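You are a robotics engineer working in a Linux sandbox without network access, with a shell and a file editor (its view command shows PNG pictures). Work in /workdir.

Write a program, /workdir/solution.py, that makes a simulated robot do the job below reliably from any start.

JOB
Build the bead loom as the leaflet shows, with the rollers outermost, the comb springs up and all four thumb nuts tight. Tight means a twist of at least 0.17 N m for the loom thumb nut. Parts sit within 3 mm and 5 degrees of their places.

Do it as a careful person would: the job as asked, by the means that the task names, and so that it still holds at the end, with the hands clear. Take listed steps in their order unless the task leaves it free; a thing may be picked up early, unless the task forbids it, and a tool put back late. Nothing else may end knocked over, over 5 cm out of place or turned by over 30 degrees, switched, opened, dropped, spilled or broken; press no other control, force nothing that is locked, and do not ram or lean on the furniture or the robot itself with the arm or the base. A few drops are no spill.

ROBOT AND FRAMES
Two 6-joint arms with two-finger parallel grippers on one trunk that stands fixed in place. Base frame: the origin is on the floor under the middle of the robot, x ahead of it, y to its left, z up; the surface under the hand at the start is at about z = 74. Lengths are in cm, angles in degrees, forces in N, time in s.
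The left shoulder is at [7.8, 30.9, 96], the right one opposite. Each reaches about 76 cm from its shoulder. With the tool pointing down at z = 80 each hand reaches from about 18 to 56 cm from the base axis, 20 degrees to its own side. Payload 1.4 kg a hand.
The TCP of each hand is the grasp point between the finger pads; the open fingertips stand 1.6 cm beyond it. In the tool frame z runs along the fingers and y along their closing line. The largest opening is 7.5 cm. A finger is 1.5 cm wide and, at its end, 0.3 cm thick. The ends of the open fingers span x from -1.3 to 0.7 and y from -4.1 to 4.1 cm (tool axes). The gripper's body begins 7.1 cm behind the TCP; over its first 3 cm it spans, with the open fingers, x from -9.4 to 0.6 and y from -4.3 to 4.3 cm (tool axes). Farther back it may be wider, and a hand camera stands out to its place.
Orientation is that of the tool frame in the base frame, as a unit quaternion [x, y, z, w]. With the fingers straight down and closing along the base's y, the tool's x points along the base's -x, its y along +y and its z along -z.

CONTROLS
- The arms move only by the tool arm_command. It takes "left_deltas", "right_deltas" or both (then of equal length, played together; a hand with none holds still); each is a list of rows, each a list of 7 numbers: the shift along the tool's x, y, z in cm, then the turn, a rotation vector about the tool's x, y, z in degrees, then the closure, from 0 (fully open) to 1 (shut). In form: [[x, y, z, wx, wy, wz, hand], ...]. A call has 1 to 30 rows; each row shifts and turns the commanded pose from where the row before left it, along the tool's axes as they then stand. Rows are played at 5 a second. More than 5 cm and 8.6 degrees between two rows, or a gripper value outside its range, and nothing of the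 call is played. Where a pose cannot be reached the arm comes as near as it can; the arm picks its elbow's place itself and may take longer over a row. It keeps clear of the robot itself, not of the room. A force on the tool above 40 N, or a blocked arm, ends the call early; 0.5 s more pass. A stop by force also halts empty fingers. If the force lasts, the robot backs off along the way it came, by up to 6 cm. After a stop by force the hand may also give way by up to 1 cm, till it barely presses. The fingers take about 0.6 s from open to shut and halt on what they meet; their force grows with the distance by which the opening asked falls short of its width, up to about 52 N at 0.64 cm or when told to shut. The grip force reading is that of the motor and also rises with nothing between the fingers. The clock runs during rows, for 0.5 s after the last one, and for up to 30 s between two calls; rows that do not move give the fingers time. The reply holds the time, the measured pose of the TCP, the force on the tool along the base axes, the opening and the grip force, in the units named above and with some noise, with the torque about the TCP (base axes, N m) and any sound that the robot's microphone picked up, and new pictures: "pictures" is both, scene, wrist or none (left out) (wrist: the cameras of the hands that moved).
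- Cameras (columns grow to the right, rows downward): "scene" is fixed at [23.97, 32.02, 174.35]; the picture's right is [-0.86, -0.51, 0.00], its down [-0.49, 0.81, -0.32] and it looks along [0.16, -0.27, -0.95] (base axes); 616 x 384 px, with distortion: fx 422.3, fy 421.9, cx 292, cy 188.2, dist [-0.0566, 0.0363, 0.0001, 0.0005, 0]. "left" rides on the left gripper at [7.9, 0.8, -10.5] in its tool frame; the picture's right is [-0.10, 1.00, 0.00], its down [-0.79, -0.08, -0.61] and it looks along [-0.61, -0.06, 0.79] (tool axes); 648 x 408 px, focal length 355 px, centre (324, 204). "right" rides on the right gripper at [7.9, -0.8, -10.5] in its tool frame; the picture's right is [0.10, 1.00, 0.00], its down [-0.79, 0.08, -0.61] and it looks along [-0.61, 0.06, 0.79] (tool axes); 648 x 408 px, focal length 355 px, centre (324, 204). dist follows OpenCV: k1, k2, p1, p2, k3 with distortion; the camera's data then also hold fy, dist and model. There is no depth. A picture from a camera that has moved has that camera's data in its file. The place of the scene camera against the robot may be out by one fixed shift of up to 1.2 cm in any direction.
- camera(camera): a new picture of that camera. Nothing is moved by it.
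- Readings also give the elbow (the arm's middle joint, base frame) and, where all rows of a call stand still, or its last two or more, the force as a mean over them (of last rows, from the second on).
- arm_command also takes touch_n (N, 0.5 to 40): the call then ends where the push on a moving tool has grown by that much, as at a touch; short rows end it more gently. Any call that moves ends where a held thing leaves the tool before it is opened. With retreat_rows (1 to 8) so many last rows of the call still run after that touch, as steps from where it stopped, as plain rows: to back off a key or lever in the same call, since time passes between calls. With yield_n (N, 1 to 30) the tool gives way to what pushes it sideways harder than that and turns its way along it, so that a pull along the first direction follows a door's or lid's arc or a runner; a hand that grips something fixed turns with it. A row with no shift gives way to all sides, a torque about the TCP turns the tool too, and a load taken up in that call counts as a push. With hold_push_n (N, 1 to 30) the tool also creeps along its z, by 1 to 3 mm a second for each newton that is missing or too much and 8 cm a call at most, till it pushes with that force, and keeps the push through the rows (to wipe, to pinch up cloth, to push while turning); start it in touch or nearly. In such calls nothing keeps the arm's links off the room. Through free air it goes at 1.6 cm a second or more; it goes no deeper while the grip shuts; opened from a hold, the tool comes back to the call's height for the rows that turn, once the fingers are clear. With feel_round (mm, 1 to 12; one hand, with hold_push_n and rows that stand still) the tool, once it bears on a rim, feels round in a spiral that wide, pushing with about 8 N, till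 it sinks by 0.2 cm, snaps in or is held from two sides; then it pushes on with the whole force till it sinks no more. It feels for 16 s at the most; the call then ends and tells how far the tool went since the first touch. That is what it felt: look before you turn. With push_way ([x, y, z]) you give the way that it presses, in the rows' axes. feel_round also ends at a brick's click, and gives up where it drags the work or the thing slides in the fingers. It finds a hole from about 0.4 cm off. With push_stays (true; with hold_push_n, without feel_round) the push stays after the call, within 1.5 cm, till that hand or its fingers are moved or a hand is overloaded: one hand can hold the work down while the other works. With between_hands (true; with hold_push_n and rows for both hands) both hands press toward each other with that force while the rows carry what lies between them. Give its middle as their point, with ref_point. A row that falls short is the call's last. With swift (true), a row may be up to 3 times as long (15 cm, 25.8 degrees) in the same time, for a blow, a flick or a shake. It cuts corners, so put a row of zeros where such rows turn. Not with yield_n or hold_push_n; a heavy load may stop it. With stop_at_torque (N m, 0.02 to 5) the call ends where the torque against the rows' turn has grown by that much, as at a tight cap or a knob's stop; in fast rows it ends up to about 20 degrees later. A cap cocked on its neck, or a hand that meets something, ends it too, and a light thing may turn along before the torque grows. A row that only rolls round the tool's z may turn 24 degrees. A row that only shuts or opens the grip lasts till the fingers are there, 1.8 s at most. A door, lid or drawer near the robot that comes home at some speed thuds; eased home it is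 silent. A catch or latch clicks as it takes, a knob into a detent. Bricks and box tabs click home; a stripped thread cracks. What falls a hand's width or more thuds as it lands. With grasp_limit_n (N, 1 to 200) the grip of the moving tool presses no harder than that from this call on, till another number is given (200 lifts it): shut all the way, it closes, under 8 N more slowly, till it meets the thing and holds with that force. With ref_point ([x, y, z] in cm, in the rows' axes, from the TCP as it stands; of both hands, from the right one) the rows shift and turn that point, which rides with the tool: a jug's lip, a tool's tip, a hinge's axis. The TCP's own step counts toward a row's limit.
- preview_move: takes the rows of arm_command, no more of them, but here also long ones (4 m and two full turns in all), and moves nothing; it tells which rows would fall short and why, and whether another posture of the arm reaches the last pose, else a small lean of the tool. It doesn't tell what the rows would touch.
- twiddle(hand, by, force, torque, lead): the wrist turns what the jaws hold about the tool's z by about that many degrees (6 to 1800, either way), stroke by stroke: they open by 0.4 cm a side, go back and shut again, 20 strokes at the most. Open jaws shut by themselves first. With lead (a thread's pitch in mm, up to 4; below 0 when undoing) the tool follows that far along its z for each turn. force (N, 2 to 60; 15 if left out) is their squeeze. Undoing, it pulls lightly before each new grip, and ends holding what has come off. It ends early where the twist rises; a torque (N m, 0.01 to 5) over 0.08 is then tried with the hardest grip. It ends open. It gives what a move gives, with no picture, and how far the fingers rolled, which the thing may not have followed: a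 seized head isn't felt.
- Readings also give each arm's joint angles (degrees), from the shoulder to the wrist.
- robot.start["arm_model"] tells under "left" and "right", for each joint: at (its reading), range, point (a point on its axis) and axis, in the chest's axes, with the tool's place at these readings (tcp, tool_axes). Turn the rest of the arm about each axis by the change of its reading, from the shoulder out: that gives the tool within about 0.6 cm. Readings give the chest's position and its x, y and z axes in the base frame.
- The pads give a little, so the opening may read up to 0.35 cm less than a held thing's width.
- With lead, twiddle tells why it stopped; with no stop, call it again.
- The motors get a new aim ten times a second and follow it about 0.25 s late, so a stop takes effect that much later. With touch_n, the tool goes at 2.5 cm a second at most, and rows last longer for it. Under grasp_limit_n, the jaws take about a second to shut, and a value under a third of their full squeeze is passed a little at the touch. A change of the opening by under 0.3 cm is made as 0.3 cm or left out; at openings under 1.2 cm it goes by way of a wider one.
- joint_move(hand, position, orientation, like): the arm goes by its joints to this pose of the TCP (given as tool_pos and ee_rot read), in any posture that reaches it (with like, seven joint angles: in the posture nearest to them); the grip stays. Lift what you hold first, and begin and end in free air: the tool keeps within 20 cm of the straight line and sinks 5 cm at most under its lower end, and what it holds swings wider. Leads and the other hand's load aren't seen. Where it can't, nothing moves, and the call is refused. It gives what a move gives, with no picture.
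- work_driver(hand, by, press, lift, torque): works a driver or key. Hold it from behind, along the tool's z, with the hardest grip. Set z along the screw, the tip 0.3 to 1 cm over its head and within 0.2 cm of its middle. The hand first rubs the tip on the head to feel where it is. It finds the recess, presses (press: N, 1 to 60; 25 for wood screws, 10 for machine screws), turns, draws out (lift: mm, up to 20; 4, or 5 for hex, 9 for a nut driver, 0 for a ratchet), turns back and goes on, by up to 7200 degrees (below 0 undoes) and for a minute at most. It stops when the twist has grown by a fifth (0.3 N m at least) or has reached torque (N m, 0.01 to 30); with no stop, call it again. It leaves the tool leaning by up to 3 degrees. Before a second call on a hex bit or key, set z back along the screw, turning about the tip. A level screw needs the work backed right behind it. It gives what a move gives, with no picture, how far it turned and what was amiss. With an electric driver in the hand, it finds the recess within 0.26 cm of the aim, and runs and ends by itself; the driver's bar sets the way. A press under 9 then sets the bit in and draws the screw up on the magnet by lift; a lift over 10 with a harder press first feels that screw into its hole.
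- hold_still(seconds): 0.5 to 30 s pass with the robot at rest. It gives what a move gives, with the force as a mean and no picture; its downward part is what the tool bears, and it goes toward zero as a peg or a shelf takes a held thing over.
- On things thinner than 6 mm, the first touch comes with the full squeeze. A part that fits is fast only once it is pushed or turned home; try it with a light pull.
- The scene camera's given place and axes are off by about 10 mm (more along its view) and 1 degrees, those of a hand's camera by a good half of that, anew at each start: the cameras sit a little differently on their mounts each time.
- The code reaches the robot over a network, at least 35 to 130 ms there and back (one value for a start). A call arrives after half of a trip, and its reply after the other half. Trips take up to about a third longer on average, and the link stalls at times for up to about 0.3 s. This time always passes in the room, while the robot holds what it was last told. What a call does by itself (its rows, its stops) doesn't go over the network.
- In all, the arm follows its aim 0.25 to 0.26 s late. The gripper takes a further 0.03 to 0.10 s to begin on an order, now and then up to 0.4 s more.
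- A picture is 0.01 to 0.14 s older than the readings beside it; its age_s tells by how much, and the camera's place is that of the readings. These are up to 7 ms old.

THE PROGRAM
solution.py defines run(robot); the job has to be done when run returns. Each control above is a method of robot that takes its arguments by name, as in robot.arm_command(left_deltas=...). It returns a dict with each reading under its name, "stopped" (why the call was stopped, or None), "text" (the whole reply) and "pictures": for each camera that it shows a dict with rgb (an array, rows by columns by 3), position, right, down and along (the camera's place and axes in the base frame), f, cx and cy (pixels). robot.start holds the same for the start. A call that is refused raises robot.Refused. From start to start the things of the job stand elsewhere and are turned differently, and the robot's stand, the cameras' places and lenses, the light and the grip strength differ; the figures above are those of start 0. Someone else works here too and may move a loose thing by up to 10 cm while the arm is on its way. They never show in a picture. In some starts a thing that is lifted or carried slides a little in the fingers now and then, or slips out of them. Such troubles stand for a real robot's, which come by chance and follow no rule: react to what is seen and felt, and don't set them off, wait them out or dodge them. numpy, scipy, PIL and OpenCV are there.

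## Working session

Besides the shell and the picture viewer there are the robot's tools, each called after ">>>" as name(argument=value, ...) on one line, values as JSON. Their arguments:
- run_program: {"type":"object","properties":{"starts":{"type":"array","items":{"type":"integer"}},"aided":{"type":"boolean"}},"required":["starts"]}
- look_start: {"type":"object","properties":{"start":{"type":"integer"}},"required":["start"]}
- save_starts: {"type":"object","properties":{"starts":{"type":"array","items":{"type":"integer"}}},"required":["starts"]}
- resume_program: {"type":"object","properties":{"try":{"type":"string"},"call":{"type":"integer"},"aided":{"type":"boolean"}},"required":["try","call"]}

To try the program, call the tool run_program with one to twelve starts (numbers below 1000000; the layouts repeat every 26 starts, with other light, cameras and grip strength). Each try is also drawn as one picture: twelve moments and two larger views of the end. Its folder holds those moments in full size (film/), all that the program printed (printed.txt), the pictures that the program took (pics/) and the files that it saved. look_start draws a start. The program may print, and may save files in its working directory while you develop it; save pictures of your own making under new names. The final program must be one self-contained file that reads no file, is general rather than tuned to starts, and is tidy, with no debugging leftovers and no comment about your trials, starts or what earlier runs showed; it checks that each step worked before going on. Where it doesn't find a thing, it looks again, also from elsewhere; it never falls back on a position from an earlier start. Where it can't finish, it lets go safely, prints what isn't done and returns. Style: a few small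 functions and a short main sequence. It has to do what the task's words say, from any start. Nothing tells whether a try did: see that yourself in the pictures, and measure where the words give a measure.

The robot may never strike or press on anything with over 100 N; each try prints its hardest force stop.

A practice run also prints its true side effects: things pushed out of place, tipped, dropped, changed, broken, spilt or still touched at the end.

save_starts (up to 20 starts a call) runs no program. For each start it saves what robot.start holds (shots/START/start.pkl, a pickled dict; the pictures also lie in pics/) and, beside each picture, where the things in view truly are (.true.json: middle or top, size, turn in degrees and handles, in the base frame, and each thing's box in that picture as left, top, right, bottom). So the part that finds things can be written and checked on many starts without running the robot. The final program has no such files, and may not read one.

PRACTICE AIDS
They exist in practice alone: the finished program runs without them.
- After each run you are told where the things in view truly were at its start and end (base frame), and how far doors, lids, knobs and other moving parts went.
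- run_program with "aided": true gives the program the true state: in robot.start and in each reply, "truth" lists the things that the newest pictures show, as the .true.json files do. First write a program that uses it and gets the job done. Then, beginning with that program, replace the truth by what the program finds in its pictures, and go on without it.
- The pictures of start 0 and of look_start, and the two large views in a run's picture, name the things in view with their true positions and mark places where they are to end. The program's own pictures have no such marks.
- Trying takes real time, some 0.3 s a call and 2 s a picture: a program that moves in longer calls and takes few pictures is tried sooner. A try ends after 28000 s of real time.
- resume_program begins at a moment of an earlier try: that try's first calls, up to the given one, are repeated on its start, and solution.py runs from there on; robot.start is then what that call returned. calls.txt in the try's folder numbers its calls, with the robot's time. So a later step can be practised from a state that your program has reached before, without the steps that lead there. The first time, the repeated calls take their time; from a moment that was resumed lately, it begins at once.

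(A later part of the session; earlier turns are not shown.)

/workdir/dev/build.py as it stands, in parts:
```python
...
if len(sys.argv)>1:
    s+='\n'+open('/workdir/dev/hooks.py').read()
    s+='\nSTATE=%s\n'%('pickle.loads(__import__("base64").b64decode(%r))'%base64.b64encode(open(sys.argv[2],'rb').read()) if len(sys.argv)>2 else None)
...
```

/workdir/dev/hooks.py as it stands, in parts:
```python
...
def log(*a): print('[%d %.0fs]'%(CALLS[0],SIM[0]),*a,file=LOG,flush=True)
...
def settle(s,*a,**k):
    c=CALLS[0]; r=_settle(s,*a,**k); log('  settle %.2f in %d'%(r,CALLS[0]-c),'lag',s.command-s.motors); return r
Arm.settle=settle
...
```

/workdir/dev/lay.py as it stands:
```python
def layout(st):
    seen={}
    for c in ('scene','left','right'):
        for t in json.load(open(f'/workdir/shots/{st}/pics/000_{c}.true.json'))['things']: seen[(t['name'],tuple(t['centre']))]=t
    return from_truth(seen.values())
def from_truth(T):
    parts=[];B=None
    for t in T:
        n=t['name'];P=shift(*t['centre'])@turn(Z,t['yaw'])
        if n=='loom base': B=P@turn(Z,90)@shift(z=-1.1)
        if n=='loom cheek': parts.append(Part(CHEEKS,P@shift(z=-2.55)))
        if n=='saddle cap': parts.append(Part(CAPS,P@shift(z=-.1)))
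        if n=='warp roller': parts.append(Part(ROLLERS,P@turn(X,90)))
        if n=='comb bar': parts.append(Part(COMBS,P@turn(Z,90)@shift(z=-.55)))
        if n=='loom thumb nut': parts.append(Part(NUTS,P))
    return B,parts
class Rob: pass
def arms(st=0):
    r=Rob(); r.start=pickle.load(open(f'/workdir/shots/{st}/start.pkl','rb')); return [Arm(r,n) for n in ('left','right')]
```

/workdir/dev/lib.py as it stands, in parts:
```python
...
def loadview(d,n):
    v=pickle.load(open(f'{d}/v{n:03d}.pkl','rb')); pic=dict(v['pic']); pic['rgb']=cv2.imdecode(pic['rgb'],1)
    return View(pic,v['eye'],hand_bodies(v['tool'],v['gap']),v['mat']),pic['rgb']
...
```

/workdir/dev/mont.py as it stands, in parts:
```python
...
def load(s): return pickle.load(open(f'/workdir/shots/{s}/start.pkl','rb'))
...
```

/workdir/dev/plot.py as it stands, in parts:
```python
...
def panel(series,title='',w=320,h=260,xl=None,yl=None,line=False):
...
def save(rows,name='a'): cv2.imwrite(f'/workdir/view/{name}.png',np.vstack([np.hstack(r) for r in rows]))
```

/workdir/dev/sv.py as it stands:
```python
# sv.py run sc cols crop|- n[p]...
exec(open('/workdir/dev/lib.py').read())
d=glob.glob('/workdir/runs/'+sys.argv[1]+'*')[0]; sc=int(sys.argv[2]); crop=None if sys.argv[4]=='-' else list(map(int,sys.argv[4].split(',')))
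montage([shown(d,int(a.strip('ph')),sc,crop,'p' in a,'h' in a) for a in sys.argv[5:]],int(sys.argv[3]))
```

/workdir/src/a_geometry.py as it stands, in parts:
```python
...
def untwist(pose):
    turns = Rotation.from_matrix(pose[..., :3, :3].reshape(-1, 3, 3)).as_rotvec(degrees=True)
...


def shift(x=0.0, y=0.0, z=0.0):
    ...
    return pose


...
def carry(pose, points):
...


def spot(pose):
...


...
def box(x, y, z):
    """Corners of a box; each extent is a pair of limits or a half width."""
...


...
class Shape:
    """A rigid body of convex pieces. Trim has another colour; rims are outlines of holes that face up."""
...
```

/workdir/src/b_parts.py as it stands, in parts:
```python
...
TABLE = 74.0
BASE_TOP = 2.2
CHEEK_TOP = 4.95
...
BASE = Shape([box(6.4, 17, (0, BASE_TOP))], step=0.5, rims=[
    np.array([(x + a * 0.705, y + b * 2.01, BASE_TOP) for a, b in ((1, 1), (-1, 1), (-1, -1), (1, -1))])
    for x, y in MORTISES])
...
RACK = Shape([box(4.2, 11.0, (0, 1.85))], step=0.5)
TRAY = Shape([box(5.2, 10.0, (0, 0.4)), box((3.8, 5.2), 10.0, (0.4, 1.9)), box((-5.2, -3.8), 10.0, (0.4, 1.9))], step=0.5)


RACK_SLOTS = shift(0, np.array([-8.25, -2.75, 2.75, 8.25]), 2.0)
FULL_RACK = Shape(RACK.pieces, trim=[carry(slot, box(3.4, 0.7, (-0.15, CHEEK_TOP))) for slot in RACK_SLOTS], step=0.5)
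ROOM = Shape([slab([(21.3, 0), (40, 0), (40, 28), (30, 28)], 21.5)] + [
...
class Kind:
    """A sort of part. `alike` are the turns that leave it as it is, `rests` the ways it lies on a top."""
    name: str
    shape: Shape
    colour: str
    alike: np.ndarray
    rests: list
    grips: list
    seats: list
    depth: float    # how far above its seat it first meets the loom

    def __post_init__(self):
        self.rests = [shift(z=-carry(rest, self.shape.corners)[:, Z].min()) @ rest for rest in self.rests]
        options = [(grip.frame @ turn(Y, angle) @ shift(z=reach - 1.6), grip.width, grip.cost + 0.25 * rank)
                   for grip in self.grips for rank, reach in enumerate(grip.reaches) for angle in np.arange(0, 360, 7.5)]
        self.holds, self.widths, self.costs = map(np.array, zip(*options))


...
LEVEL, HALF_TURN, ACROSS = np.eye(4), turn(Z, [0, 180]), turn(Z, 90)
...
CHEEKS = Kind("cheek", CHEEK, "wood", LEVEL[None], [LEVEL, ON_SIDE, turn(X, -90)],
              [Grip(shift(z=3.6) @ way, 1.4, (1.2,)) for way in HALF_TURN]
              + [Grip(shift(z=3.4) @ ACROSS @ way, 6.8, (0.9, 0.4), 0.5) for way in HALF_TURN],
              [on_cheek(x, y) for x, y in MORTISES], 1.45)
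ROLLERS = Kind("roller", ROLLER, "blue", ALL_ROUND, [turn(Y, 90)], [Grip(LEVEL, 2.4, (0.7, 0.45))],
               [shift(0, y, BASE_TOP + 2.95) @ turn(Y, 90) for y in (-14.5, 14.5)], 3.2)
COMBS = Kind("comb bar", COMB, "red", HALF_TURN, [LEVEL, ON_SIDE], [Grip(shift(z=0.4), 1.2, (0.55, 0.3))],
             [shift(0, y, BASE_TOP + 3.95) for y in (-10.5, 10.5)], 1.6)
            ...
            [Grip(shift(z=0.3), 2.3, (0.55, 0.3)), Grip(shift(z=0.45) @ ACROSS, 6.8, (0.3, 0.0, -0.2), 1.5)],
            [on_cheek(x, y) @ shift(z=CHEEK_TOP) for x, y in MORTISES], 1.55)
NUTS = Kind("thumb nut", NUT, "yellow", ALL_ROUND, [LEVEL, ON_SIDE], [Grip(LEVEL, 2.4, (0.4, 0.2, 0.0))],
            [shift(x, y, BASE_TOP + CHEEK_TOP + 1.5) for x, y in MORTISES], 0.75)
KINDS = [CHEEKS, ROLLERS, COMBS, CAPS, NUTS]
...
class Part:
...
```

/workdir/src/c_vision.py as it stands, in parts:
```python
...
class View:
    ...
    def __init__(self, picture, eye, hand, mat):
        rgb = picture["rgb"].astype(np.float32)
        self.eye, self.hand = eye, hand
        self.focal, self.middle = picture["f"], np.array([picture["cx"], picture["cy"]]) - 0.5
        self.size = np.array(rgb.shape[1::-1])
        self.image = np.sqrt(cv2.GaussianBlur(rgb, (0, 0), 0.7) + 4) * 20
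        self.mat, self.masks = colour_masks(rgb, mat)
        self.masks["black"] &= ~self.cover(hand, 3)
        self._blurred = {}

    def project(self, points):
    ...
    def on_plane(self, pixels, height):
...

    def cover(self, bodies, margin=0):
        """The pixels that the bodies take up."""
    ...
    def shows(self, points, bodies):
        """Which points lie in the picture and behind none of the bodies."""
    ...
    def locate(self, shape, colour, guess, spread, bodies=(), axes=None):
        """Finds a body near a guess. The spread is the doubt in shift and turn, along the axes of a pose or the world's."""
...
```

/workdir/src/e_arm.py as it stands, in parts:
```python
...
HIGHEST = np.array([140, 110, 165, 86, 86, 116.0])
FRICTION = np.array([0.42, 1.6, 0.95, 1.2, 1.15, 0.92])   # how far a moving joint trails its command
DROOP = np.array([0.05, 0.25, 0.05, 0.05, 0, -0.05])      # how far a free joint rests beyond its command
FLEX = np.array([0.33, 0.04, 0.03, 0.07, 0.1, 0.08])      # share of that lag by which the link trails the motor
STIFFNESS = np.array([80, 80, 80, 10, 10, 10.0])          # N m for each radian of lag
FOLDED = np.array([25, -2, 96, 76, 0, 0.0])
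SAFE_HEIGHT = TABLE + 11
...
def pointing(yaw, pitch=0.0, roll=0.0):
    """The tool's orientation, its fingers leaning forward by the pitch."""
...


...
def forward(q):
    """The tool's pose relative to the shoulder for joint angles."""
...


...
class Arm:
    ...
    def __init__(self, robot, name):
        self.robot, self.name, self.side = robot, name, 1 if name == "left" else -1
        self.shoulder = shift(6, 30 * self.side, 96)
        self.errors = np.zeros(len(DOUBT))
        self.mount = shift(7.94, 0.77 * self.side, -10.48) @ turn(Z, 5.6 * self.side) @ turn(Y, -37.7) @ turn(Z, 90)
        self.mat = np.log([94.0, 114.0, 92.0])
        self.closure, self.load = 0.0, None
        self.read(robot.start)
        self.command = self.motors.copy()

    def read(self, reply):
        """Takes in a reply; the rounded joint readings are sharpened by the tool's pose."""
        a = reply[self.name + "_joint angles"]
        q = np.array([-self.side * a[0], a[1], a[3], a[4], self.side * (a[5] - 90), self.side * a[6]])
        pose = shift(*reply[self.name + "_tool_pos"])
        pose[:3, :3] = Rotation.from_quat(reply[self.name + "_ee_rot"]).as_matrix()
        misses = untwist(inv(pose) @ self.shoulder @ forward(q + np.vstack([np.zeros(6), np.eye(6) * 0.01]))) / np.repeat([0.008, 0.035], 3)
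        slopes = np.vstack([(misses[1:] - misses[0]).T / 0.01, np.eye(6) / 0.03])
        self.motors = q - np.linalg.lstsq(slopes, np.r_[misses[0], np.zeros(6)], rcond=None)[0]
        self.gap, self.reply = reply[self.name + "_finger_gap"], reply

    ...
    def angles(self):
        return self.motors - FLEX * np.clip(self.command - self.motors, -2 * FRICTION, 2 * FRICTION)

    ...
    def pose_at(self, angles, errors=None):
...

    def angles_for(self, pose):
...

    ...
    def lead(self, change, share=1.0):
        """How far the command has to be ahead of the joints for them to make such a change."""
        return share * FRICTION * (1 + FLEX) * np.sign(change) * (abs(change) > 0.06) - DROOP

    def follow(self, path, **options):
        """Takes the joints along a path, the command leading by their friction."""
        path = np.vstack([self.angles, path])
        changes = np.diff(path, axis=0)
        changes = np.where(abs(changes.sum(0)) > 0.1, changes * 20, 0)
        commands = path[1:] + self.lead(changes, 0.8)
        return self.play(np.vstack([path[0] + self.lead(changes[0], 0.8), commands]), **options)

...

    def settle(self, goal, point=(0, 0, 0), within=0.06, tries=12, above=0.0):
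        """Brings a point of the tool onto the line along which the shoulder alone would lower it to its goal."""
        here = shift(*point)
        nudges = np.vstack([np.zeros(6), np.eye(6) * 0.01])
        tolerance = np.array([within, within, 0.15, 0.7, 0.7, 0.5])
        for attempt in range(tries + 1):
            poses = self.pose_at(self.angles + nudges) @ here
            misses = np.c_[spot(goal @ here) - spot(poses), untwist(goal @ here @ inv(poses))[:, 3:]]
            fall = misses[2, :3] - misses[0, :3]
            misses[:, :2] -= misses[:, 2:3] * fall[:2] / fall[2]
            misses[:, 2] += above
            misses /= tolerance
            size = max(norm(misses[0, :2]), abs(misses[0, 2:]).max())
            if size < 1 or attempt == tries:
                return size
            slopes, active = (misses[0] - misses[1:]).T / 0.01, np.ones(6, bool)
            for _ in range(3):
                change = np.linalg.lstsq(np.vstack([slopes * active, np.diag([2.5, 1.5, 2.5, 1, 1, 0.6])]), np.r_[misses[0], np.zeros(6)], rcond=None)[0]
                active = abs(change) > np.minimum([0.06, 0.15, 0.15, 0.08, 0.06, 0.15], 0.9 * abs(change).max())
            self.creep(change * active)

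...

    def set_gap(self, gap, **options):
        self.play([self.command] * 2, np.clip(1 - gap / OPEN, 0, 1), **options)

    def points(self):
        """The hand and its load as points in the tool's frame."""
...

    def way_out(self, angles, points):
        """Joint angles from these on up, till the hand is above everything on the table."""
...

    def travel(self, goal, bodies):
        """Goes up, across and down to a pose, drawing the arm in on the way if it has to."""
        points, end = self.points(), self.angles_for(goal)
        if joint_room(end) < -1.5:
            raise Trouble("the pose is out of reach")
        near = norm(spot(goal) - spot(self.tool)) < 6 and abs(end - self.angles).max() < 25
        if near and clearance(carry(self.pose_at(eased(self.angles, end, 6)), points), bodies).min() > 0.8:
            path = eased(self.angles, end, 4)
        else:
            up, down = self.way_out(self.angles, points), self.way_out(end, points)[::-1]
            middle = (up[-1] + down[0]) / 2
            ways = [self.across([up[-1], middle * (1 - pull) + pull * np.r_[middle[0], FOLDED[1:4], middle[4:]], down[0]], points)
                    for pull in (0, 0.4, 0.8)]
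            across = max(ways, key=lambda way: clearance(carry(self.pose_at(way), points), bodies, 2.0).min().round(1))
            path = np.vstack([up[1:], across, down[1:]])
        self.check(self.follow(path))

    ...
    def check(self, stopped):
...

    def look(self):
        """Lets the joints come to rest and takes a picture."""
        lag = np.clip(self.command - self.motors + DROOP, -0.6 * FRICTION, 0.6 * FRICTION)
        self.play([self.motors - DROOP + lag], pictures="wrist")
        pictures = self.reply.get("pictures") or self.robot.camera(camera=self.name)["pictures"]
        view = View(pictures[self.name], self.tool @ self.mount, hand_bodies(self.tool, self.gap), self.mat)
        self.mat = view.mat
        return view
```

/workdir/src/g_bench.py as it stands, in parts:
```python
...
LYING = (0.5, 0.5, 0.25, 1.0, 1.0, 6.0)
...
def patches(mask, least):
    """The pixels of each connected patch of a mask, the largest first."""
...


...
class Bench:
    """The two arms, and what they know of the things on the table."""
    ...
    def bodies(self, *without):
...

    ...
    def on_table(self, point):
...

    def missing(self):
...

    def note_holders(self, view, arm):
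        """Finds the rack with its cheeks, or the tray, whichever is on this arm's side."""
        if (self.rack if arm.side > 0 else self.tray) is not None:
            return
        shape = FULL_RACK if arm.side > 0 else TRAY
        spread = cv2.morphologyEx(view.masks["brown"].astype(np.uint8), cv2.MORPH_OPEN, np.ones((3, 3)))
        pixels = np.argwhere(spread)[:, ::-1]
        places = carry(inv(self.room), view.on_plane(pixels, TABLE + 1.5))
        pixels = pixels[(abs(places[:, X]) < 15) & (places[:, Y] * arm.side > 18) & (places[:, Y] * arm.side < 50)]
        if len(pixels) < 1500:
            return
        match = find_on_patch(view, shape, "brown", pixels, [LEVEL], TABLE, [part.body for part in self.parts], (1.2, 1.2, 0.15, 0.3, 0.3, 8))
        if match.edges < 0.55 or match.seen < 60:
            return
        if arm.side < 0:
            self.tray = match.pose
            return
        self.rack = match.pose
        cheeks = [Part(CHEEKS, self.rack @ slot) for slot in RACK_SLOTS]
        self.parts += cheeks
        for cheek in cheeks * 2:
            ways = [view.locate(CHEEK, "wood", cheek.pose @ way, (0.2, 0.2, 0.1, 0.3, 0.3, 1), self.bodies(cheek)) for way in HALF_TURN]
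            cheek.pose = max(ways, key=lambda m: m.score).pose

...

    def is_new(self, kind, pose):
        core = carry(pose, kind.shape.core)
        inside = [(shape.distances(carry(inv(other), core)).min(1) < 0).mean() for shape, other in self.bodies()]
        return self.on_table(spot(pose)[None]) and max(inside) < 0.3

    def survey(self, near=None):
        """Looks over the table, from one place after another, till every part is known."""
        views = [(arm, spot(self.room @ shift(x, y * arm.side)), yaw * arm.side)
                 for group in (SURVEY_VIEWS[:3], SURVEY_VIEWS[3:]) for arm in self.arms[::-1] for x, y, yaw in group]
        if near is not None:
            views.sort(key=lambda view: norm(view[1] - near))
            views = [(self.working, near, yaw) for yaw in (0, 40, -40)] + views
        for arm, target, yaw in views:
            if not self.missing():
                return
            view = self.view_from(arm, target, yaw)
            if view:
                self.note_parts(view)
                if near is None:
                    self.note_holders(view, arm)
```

>>> run_program(starts=[1,5])

```text
start 1: the program ran to its end; ended at 195 s after 179 calls; force stops 0; side effects: none; picture: runs/015_start1/film.png
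truly, at the start (base frame, cm): loom base middle [43.8, 3.5, 75.1], turned -90.0 degrees; loom cheek middle [37.3, 37.1, 78.5], turned -111.0 degrees; saddle cap middle [58.0, 24.3, 74.7], turned -112.0 degrees; loom cheek middle [42.5, 35.2, 78.5], turned 69.0 degrees; saddle cap middle [58.5, 13.3, 74.7], turned -81.0 degrees; loom cheek middle [47.6, 33.2, 78.5], turned -111.0 degrees; saddle cap middle [57.3, -1.4, 74.7], turned -63.0 degrees; loom cheek middle [52.8, 31.2, 78.5], turned -111.0 degrees; saddle cap middle [58.2, -13.3, 74.7], turned -83.0 degrees; warp roller middle [50.2, -19.7, 75.2], turned -27.0 degrees; comb bar middle [38.1, -31.2, 75.9], turned -96.0 degrees; warp roller middle [38.6, -26.4, 75.9], turned -96.0 degrees; comb bar middle [44.2, -38.8, 75.2], turned 128.0 degrees; loom thumb nut middle [53.4, -37.6, 74.7], turned -127.0 degrees; loom thumb nut middle [59.9, -35.1, 74.7], turned -106.0 degrees; loom thumb nut middle [57.7, -21.7, 74.7], turned -163.0 degrees
truly, at the end (base frame, cm): loom base middle [43.8, 3.5, 75.1], turned -90.0 degrees; loom cheek middle [37.3, 37.1, 78.5], turned -111.0 degrees; saddle cap middle [58.0, 24.3, 74.7], turned -112.0 degrees; loom cheek middle [42.5, 35.2, 78.5], turned 69.0 degrees; saddle cap middle [58.5, 13.3, 74.7], turned -81.0 degrees; loom cheek middle [47.6, 33.2, 78.5], turned -111.0 degrees; saddle cap middle [57.3, -1.4, 74.7], turned -63.0 degrees; loom cheek middle [52.8, 31.2, 78.5], turned -111.0 degrees; saddle cap middle [58.2, -13.3, 74.7], turned -83.0 degrees; warp roller middle [50.2, -19.7, 75.2], turned -27.0 degrees; comb bar middle [44.2, -38.8, 75.2], turned 128.0 degrees; loom thumb nut middle [53.4, -37.6, 74.7], turned -127.0 degrees; loom thumb nut middle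 [59.9, -35.1, 74.7], turned -106.0 degrees; loom thumb nut middle [58.4, -30.1, 74.7], turned -123.0 degrees; leaflet middle [75.1, 3.6, 87.3], turned -90.0 degrees; slotted block middle [45.1, 34.2, 75.0], turned -111.0 degrees

start 5: the program ran to its end; ended at 192 s after 179 calls; force stops 0; side effects: none; picture: runs/015_start5/film.png
truly, at the start (base frame, cm): loom base middle [36.7, 10.6, 75.1], turned -90.0 degrees; loom cheek middle [30.9, 43.4, 78.5], turned -104.0 degrees; saddle cap middle [50.8, 29.0, 74.7], turned -71.0 degrees; loom cheek middle [36.2, 42.1, 78.5], turned 76.0 degrees; saddle cap middle [49.5, 16.6, 74.7], turned -73.0 degrees; loom cheek middle [41.6, 40.7, 78.5], turned -104.0 degrees; saddle cap middle [52.3, 7.5, 74.7], turned -117.0 degrees; loom cheek middle [46.9, 39.4, 78.5], turned -104.0 degrees; saddle cap middle [52.7, -28.6, 74.7], turned 164.0 degrees; warp roller middle [31.0, -13.0, 75.9], turned -90.0 degrees; comb bar middle [31.0, -23.2, 75.9], turned -90.0 degrees; warp roller middle [43.7, -33.3, 75.2], turned 153.0 degrees; comb bar middle [31.0, -27.8, 75.9], turned -90.0 degrees; loom thumb nut middle [55.5, -14.7, 74.7], turned 62.0 degrees; loom thumb nut middle [47.8, -15.2, 74.7], turned -36.0 degrees; loom thumb nut middle [55.8, -23.1, 74.7], turned 49.0 degrees
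truly, at the end (base frame, cm): loom base middle [36.7, 10.6, 75.1], turned -90.0 degrees; loom cheek middle [30.9, 43.4, 78.5], turned -104.0 degrees; saddle cap middle [50.8, 29.0, 74.7], turned -71.0 degrees; loom cheek middle [36.2, 42.1, 78.5], turned 76.0 degrees; saddle cap middle [49.5, 16.6, 74.7], turned -73.0 degrees; loom cheek middle [41.6, 40.7, 78.5], turned -104.0 degrees; saddle cap middle [52.3, 7.5, 74.7], turned -117.0 degrees; loom cheek middle [46.9, 39.4, 78.5], turned -104.0 degrees; saddle cap middle [52.7, -28.6, 74.7], turned 164.0 degrees; warp roller middle [31.0, -13.0, 75.9], turned -90.0 degrees; comb bar middle [31.0, -23.2, 75.9], turned -90.0 degrees; warp roller middle [43.7, -33.3, 75.2], turned 153.0 degrees; comb bar middle [31.0, -27.8, 75.9], turned -90.0 degrees; loom thumb nut middle [55.5, -14.7, 74.7], turned 62.0 degrees; loom thumb nut middle [47.8, -15.2, 74.7], turned -36.0 degrees; loom thumb nut middle [55.8, -23.1, 74.7], turned 49.0 degrees
```

```bash
cd /workdir; cat runs/015_start*/log.txt | tail -5; cat > /tmp/t.py <<'E'
exec(open('/workdir/dev/lib.py').read()); exec(open('/workdir/dev/plot.py').read())
D=sum([pickle.load(open(f,'rb')) for f in glob.glob('runs/015*/pulse.pkl')],[])
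P=np.array([d[0] for d in D]);A=np.array([d[2] for d in D]);M=np.array([d[4]-d[3] for d in D])
ps=[panel([(A[P==p,j],M[P==p,j]) for p in range(3)],'j%d'%(j+1),420,330,yl=(-1,1)) for j in range(6)]
save([ps[:3],ps[3:]])
E
python3 /tmp/t.py
```

```text
[179 195s] END real 187 cpu 2
[179 192s] END real 193 cpu 2
```

View /workdir/view/a.png

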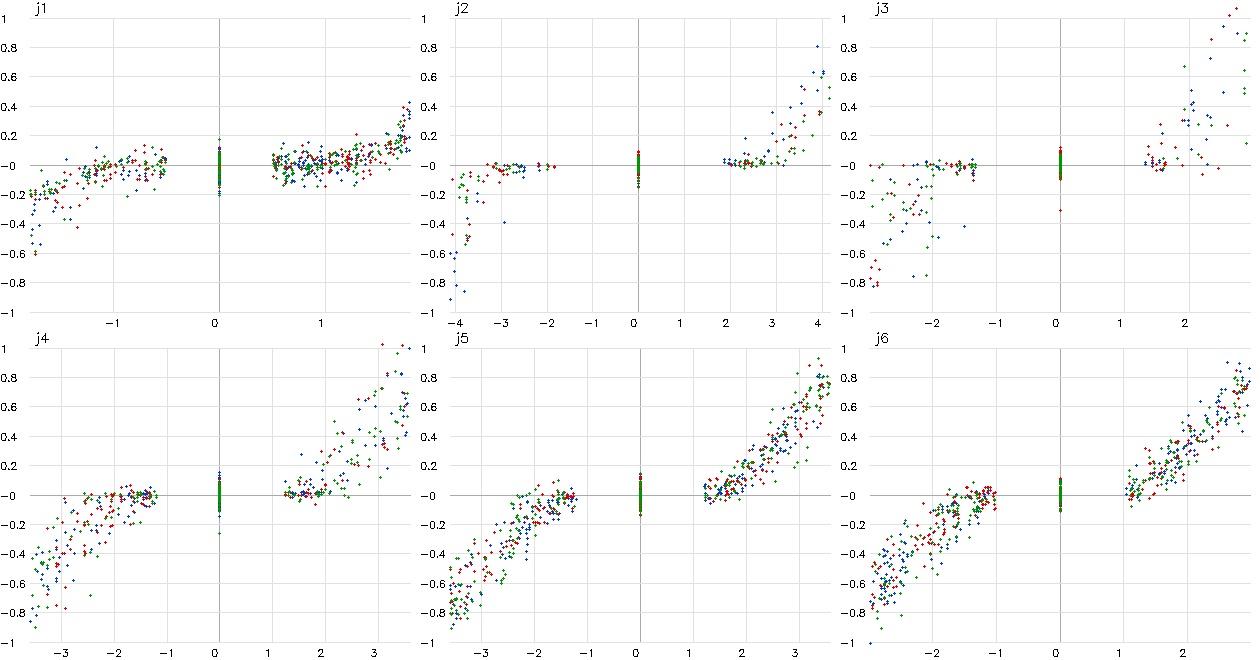

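```bash
cd /workdir
python3 - <<'E'
p='/workdir/src/e_arm.py'; s=open(p).read()
a=s.index("FRICTION = "); b=s.index("FOLDED = ")
s=s[:a]+'''STIFFNESS = np.array([80, 80, 80, 10, 10, 10.0])            # N m for each radian that a joint trails its command
FRICTION = np.array([0.42, 1.6, 0.95, 1.2, 1.15, 0.92])     # how far a moving joint trails its command
DROOP = np.array([0.05, 0.25, 0.05, 0.05, 0, -0.05])        # how far a free joint rests beyond its command
PLAY = np.array([0.14, 0.06, 0.03, 0.08, 0.11, 0.09])       # how far a link trails its motor ...
PLAY_LAG = np.array([0.12, 1.6, 0.95, 0.35, 0.35, 0.3])     # ... once the motor trails its command by this much
PRELOAD = np.array([0.36, 0, 0, -0.55, 0.6, 0.45])          # too little to move a joint, enough to take up its play
KICK = np.array([1.3, 3.05, 1.8, 1.9, 1.65, 1.25])          # the least pulse that moves a joint,
KICK_GAIN = np.array([0.55, 0.5, 0.6, 0.42, 0.38, 0.42])    # its step for each degree more,
KICK_SCATTER = np.array([0.15, 0.15, 0.25, 0.12, 0.08, 0.08])   # and how much such steps vary
JOINT_SETS = np.array(list(itertools.product((0, 1), repeat=6)))[1:]
NUDGES = np.vstack([np.zeros(6), np.eye(6) * 0.01])
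'''+s[b:]
s=s.replace("self.closure, self.load = 0.0, None","self.closure, self.load, self.kicks = 0.0, None, np.array([KICK, KICK])")
s=s.replace("forward(q + np.vstack([np.zeros(6), np.eye(6) * 0.01]))","forward(q + NUDGES)")
s=s.replace("return self.motors - FLEX * np.clip(self.command - self.motors, -2 * FRICTION, 2 * FRICTION)","return self.motors - PLAY * np.clip((self.command - self.motors + DROOP) / PLAY_LAG, -1, 1)")
s=s.replace("return share * FRICTION * (1 + FLEX) * np.sign(change)","return (share * FRICTION + PLAY) * np.sign(change)")
s=s.replace("self.lead(changes[0], 0.8), commands]), **options)","self.lead(changes[0], 0.8), commands, commands[-1], commands[-1]]), **options)")
a=s.index("    def settle("); b=s.index("    def set_gap(")
s=s[:a]+'''    def misses(self, goal, point, within, above):
        """The tool's errors, in tolerances, as it stands and with each joint nudged.

        Sideways they count from the line along which the shoulder alone would lower the point to its goal.
        """
        poses, goal = self.pose_at(self.angles + NUDGES) @ shift(*point), goal @ shift(*point)
        misses = np.c_[spot(goal) - spot(poses), untwist(goal @ inv(poses))[:, 3:]]
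        fall = misses[2, :3] - misses[0, :3]
        misses[:, :2] -= misses[:, 2:3] * fall[:2] / fall[2]
        return (misses + [0, 0, above, 0, 0, 0]) / [within, within, 0.16, 1.1, 1.1, 0.7]

    def settle(self, goal, point=(0, 0, 0), within=0.05, above=0.0, tries=12):
        """Pulses the joints till a point of the tool is at its goal, or that far above it. Returns the pulses it took."""
        for count in range(tries):
            misses = self.misses(goal, point, within, above)
            if max(norm(misses[0, :2]), abs(misses[0, 2:]).max()) < 1:
                return count
            slopes = (misses[0] - misses[1:]).T / 0.01 * JOINT_SETS[:, None]
            effort = np.eye(6) * (0.3 + 0.004 * (slopes ** 2).sum(1, keepdims=True))
            changes = np.linalg.solve(slopes.transpose(0, 2, 1) @ slopes + effort, (misses[0] @ slopes)[..., None])
            left = misses[0] - (slopes @ changes)[..., 0]
            costs = (left ** 2).sum(1) + (changes * (effort @ changes)).sum((1, 2)) + 0.15 * ((slopes * KICK_SCATTER) ** 2).sum((1, 2))
            change = changes[costs.argmin(), :, 0]
            self.pulse(change / max(1, abs(change).max() / 1.1))
        return tries

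    def pulse(self, change):
        """Makes a small change of the joints against their friction, and learns how hard each has to be kicked."""
        start, way = self.angles, np.sign(change) * (abs(change) > 0.02)
        sides = (way > 0).astype(int), np.arange(6)
        kick = np.where(way != 0, way * self.kicks[sides] + change / KICK_GAIN, PRELOAD)
        self.check(self.play(start - DROOP + [kick, PRELOAD + 0.7 * change]))
        short = way * (change - (self.angles - start)) / KICK_GAIN
        self.kicks[sides] = np.clip(self.kicks[sides] + np.clip(0.6 * short, -0.3, 0.3), 0.65 * KICK, 1.5 * KICK)

    def sink(self, depth):
        """Lowers the tool by the shoulder alone, while friction holds the other joints."""
        drop = (self.tool - self.pose_at(self.angles + np.eye(6)[1]))[Z, 3]
        command = self.angles + PRELOAD - DROOP
        self.check(self.play([command + np.eye(6)[1] * (FRICTION[1] + depth / drop * share) for share in (0, 0.5, 1, 1)]))

    def bearing(self, force, point):
        """The lag of the joints that makes a point of the tool press down with that force."""
        heights = spot(self.pose_at(self.angles + NUDGES) @ shift(*point))[:, Z]
        return np.degrees(force * np.degrees(heights[0] - heights[1:]) / STIFFNESS)

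    def bear(self, force, point):
        """Presses a point of the tool down where it stands."""
        command = self.angles - DROOP + np.eye(6)[1] * FRICTION[1] + self.bearing(force, point)
        self.check(self.play([(self.command + command) / 2, command, command]))

    def press(self, goal, force, point):
        """Takes a short step down to a pose, and bears on with that force."""
        angles = self.angles_for(goal)
        way = self.angles_for(shift(z=-1) @ goal) - angles
        command = angles + self.lead(way, 0.7) + self.bearing(force, point)
        self.check(self.play([(self.command + command) / 2, command, command]))

    def rest(self, **options):
        self.play([self.angles + PRELOAD - DROOP] * 2, **options)

'''+s[b:]
a=s.index("        lag = np.clip(self.command - self.motors + DROOP, -0.6"); b=s.index("        pictures = self.reply.get")
s=s[:a]+'        self.rest(pictures="wrist")\n'+s[b:]
s=s.replace('''    def travel(self''','''    def rise(self):
        self.check(self.follow(self.way_out(self.angles, self.points())[1:]))

    def travel(self''')
open(p,'w').write(s)
p='/workdir/dev/hooks.py'; s=open(p).read()
s=s.replace("log('  settle %.2f in %d'%(r,CALLS[0]-c),'lag',s.command-s.motors)","log('  settle in %d'%r,'miss',s.misses(a[0],*[(a[i+1] if len(a)>i+1 else k.get(n,d)) for i,(n,d) in enumerate([('point',(0,0,0)),('within',.05),('above',0)])])[0])")
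open(p,'w').write(s)
E
cat > dev/simset.py <<'E'
exec(open('/workdir/dev/lib.py').read()); exec(open('/workdir/dev/lay.py').read())
rng=np.random.default_rng(0); A=arms()[0]
class Sim(Arm):
    def __init__(s): vars(s).update(vars(A)); s.kicks=np.array([KICK,KICK])
    @property
    def angles(s): return s.q+s.noise
    def play(s,cs,**k):
        amp=cs[0]+DROOP-s.q; side=(amp>0).astype(int); th=s.th[side,np.arange(6)]
        s.q=s.q+np.sign(amp)*np.maximum(abs(amp)-th+rng.normal(0,1,6)*KICK_SCATTER/KICK_GAIN*.8,0)*KICK_GAIN; s.noise=rng.normal(0,.012,6)
for r,pitch,yaw in [(36,0,60),(46,10,0),(52,28,-50),(58,48,0)]:
  for within in (.05,.15):
    N=[];T=[]
    for it in range(120):
        s=Sim(); s.th=KICK*(1+rng.normal(0,1,(2,6))*[.1,.1,.15,.12,.08,.08]); goal=shift(6+r,30,80)@pointing(yaw,pitch); s.noise=0
        s.q=s.angles_for(goal)+rng.normal(0,1,6)*[.12,.4,.4,.4,.3,.3]; N.append(s.settle(goal,(0,0,5),within,0.0,20))
    print(r,pitch,within,'mean %.1f'%np.mean(N),np.percentile(N,[50,90,98]))
E
python3 dev/simset.py
```

```text
36 0 0.05 mean 2.2 [2.   4.   6.62]
36 0 0.15 mean 1.2 [1.   2.   2.62]
46 10 0.05 mean 2.2 [2. 4. 5.]
46 10 0.15 mean 1.3 [1.   2.   3.62]
52 28 0.05 mean 2.0 [2. 3. 6.]
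52 28 0.15 mean 1.4 [1.   2.   4.24]
58 48 0.05 mean 2.2 [2. 4. 5.]
58 48 0.15 mean 1.6 [1. 3. 5.]
```

```bash
cd /workdir; python3 dev/sv.py 010_start0 1 3 - 25p 26p 27p 28p 29p 30p && python3 - <<'E'
import cv2
im=cv2.imread('/workdir/view/a.png'); cv2.imwrite('/workdir/view/a.png',cv2.resize(im,None,fx=.8,fy=.8,interpolation=cv2.INTER_AREA))
E
```

```text
(no output)
```

View /workdir/view/a.png

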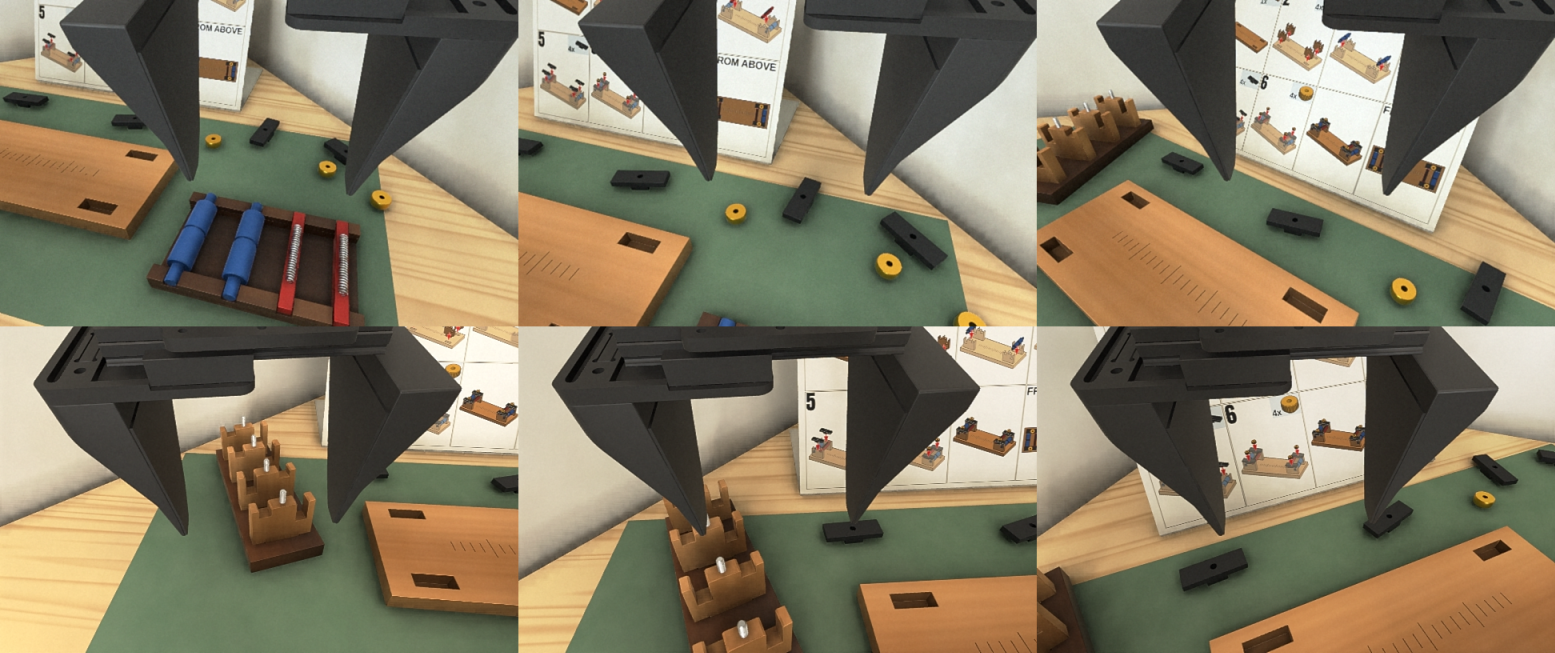

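```bash
cd /workdir; python3 - <<'E'
p='src/b_parts.py'; s=open(p).read()
s=s.replace("FULL_RACK = Shape(RACK.pieces, trim=[carry(slot, box(3.4, 0.7, (-0.15, CHEEK_TOP))) for slot in RACK_SLOTS], step=0.5)",
"FULL_RACK = Shape(RACK.pieces + [carry(slot, box(3.4, 0.7, (-0.15, CHEEK_TOP - 1))) for slot in RACK_SLOTS], step=0.5)")
s=s.replace("    depth: float    # how far above its seat it first meets the loom\n","    entries: tuple      # the heights above its seat at which it has to find its way into the loom\n")
s=s.replace("MORTISES], 1.45)","MORTISES], (1.45,))").replace("], 3.2)","], (2.95,))").replace("], 1.6)","], (1.6, 1.0))").replace("], 1.55)","], (1.55,))").replace("], 0.75)","], (0.75,))")
s=s.replace("TRAY = Shape([box(5.2, 10.0, (0, 0.4)), box((3.8, 5.2), 10.0, (0.4, 1.9)), box((-5.2, -3.8), 10.0, (0.4, 1.9))], step=0.5)\n\n\n","TRAY = Shape([box(5.2, 10.3, (0, 0.4)), box((3.8, 5.2), 10.3, (0.4, 1.9)), box((-5.2, -3.8), 10.3, (0.4, 1.9))], step=0.5)\n")
open(p,'w').write(s)
p='src/c_vision.py'; s=open(p).read()
s=s.replace('''        self.masks["black"] &= ~self.cover(hand, 3)
''','''        self.masks["black"] &= ~self.cover(hand, 3)
        self.masks["any wood"] = self.masks["wood"] | self.masks["brown"]
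''')
open(p,'w').write(s)
p='src/g_bench.py'; s=open(p).read()
a=s.index("    def note_holders("); b=s.index("    def is_new(")
s=s[:a]+'''    def locate_part(self, view, part, spread=LYING):
        """Fits a part near its known pose; a cheek is also tried end for end."""
        ways = HALF_TURN if part.kind is CHEEKS else [LEVEL]
        first, *flipped = [view.locate(part.kind.shape, part.kind.colour, part.pose @ way, spread, self.bodies(part)) for way in ways]
        return max([first] + [match for match in flipped if match.edges > first.edges + 0.04], key=lambda match: match.edges)

    def find_holder(self, view, shape, colour, side):
        """The rack or the tray, on its side of the base."""
        pixels = np.argwhere(cv2.morphologyEx(view.masks["brown"].astype(np.uint8), cv2.MORPH_OPEN, np.ones((3, 3))))[:, ::-1]
        x, y, _ = carry(inv(self.room), view.on_plane(pixels, TABLE + 1.5)).T
        pixels = pixels[(abs(x) < 16) & (y * side > 18) & (y * side < 50)]
        if len(pixels) < 1200:
            return None
        match = find_on_patch(view, shape, colour, pixels, [LEVEL], TABLE, self.bodies(), (1.0, 1.0, 0.15, 0.3, 0.3, 5))
        whole = view.shows(carry(match.pose, shape.core), []).mean() > 0.85
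        return match.pose if whole and match.edges > 0.5 and match.seen > 60 else None

    def note_holders(self, view):
        if self.tray is None:
            self.tray = self.find_holder(view, TRAY, "brown", -1)
        if self.rack is None and (rack := self.find_holder(view, FULL_RACK, "any wood", 1)) is not None:
            cheeks = [Part(CHEEKS, rack @ slot) for slot in RACK_SLOTS]
            self.rack, self.parts = rack, self.parts + cheeks
            matches = []
            for cheek in cheeks * 2:
                matches.append(self.locate_part(view, cheek, (0.25, 0.25, 0.1, 0.3, 0.3, 1.5)))
                cheek.pose = matches[-1].pose
            if not all(match.good and match.edges > 0.7 for match in matches[4:]):
                self.rack, self.parts = None, self.parts[:-4]

    def note_parts(self, view, least_share):
        """Adds the parts that were not known and of which the picture shows that share."""
        for kind in self.missing():
            if kind is CHEEKS and self.rack is None:
                continue
            known = [part.body for part in self.parts if part.kind is kind] + [(BASE, self.base)] * (kind is CHEEKS)
            found = patches(view.masks[kind.colour] & ~view.cover(known, 5), 120)[:8]
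            while found and kind in self.missing():
                pixels = found.pop(0)
                place = view.on_plane(pixels.mean(0)[None], TABLE + 1)
                if not self.on_table(place):
                    continue
                over_base = (abs(carry(inv(self.base), place)[0, :2]) < [9, 19]).all()
                heights = [0.0] + [0.75] * (kind in (ROLLERS, COMBS)) + [BASE_TOP] * int(over_base)
                match = max((find_on_patch(view, kind.shape, kind.colour, pixels, kind.rests, TABLE + height, self.bodies()) for height in heights),
                            key=lambda match: match.score)
                share = view.shows(carry(match.pose, kind.shape.core), []).mean()
                if match.good and match.edges > 0.8 * least_share and share >= least_share and self.is_new(kind, match.pose):
                    self.parts.append(Part(kind, match.pose))
                    rest = pixels[~view.cover([self.parts[-1].body], 5)[pixels[:, 1], pixels[:, 0]]]
                    found += [rest] * (len(rest) > 150)

'''+s[b:]
s=s.replace('''                self.note_parts(view)
                if near is None:
                    self.note_holders(view, arm)''','''                self.note_parts(view, 0.85 if count < len(views) else 0.5)
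                self.note_holders(view)''').replace("for arm, target, yaw in views:","for count, (arm, target, yaw) in enumerate(views * 2):")
open(p,'w').write(s)
E
cat > dev/surv.py <<'E'
exec(open('/workdir/dev/lib.py').read()); exec(open('/workdir/dev/lay.py').read())
V='-v' in sys.argv
_f=find_on_patch
def find_on_patch(view,shape,colour,pixels,*a,**k):
    m=_f(view,shape,colour,pixels,*a,**k)
    if V: print('     ',colour,len(pixels),'n%d e%.2f c%.2f'%(m.seen,m.edges,m.colour),untwist(inv(b.base)@m.pose),'share %.2f'%view.shows(carry(m.pose,shape.core),[]).mean())
    return m
for d in [a for a in sys.argv[1:] if a!='-v']:
    st=int(d.split('start')[1].strip('/')); S=pickle.load(open(sorted(glob.glob(d+'/state*.pkl'))[0],'rb')); B,P=layout(st%26)
    r=Rob(); r.start=pickle.load(open('/workdir/shots/0/start.pkl','rb')); b=Bench(r); b.base=b.room=S['fixed']['base']
    first=max(m[0] for m in pickle.load(open(d+'/matches.pkl','rb')) if m[1]=='BASE')+1; t0=time.time()
    for n in range(first,min(first+14,len(glob.glob(d+'/v*.pkl')))):
        if not b.missing(): break
        if V: print('  view',n)
        view,rgb=loadview(d,n); b.note_parts(view,.85); b.note_holders(view)
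    print(d,'views',n-first+1,'missing',[k.name for k in b.missing()],'tray',b.tray is not None,'%.0fs'%(time.time()-t0))
    for p in b.parts:
        rel=inv(b.base)@p.pose; t=min([inv(B)@q.pose for q in P if q.kind is p.kind],key=lambda t:norm(spot(t)-spot(rel)))
        ang=min(norm(untwist(inv(t)@rel@a)[3:]) for a in p.kind.alike)
        if ang>8 or norm(spot(rel)-spot(t))>1.0: print('   ',p.kind.name,spot(rel),'err',spot(rel)-spot(t),'%.0f'%ang)
E
python3 dev/surv.py runs/010_start*
```

```text
runs/010_start0 views 7 missing ['comb bar', 'thumb nut'] tray True 11s
    thumb nut [  9.54 -36.95   0.59] err [ 3.74  6.45 -0.11] 4
    comb bar [ -5.66 -34.81   1.44] err [-0.66 -0.81  0.09] 89
runs/010_start13 views 7 missing ['cheek', 'comb bar'] tray True 11s
    thumb nut [ 10.17 -43.06   0.31] err [ 4.97 -9.96 -0.39] 1
runs/010_start19 views 11 missing [] tray True 14s
    thumb nut [ 11.85 -41.57   0.39] err [ 8.35  2.13 -0.31] 3
runs/010_start3 views 7 missing [] tray True 12s
    thumb nut [-12.08 -16.13   0.21] err [-25.88  10.07  -0.49] 2
```

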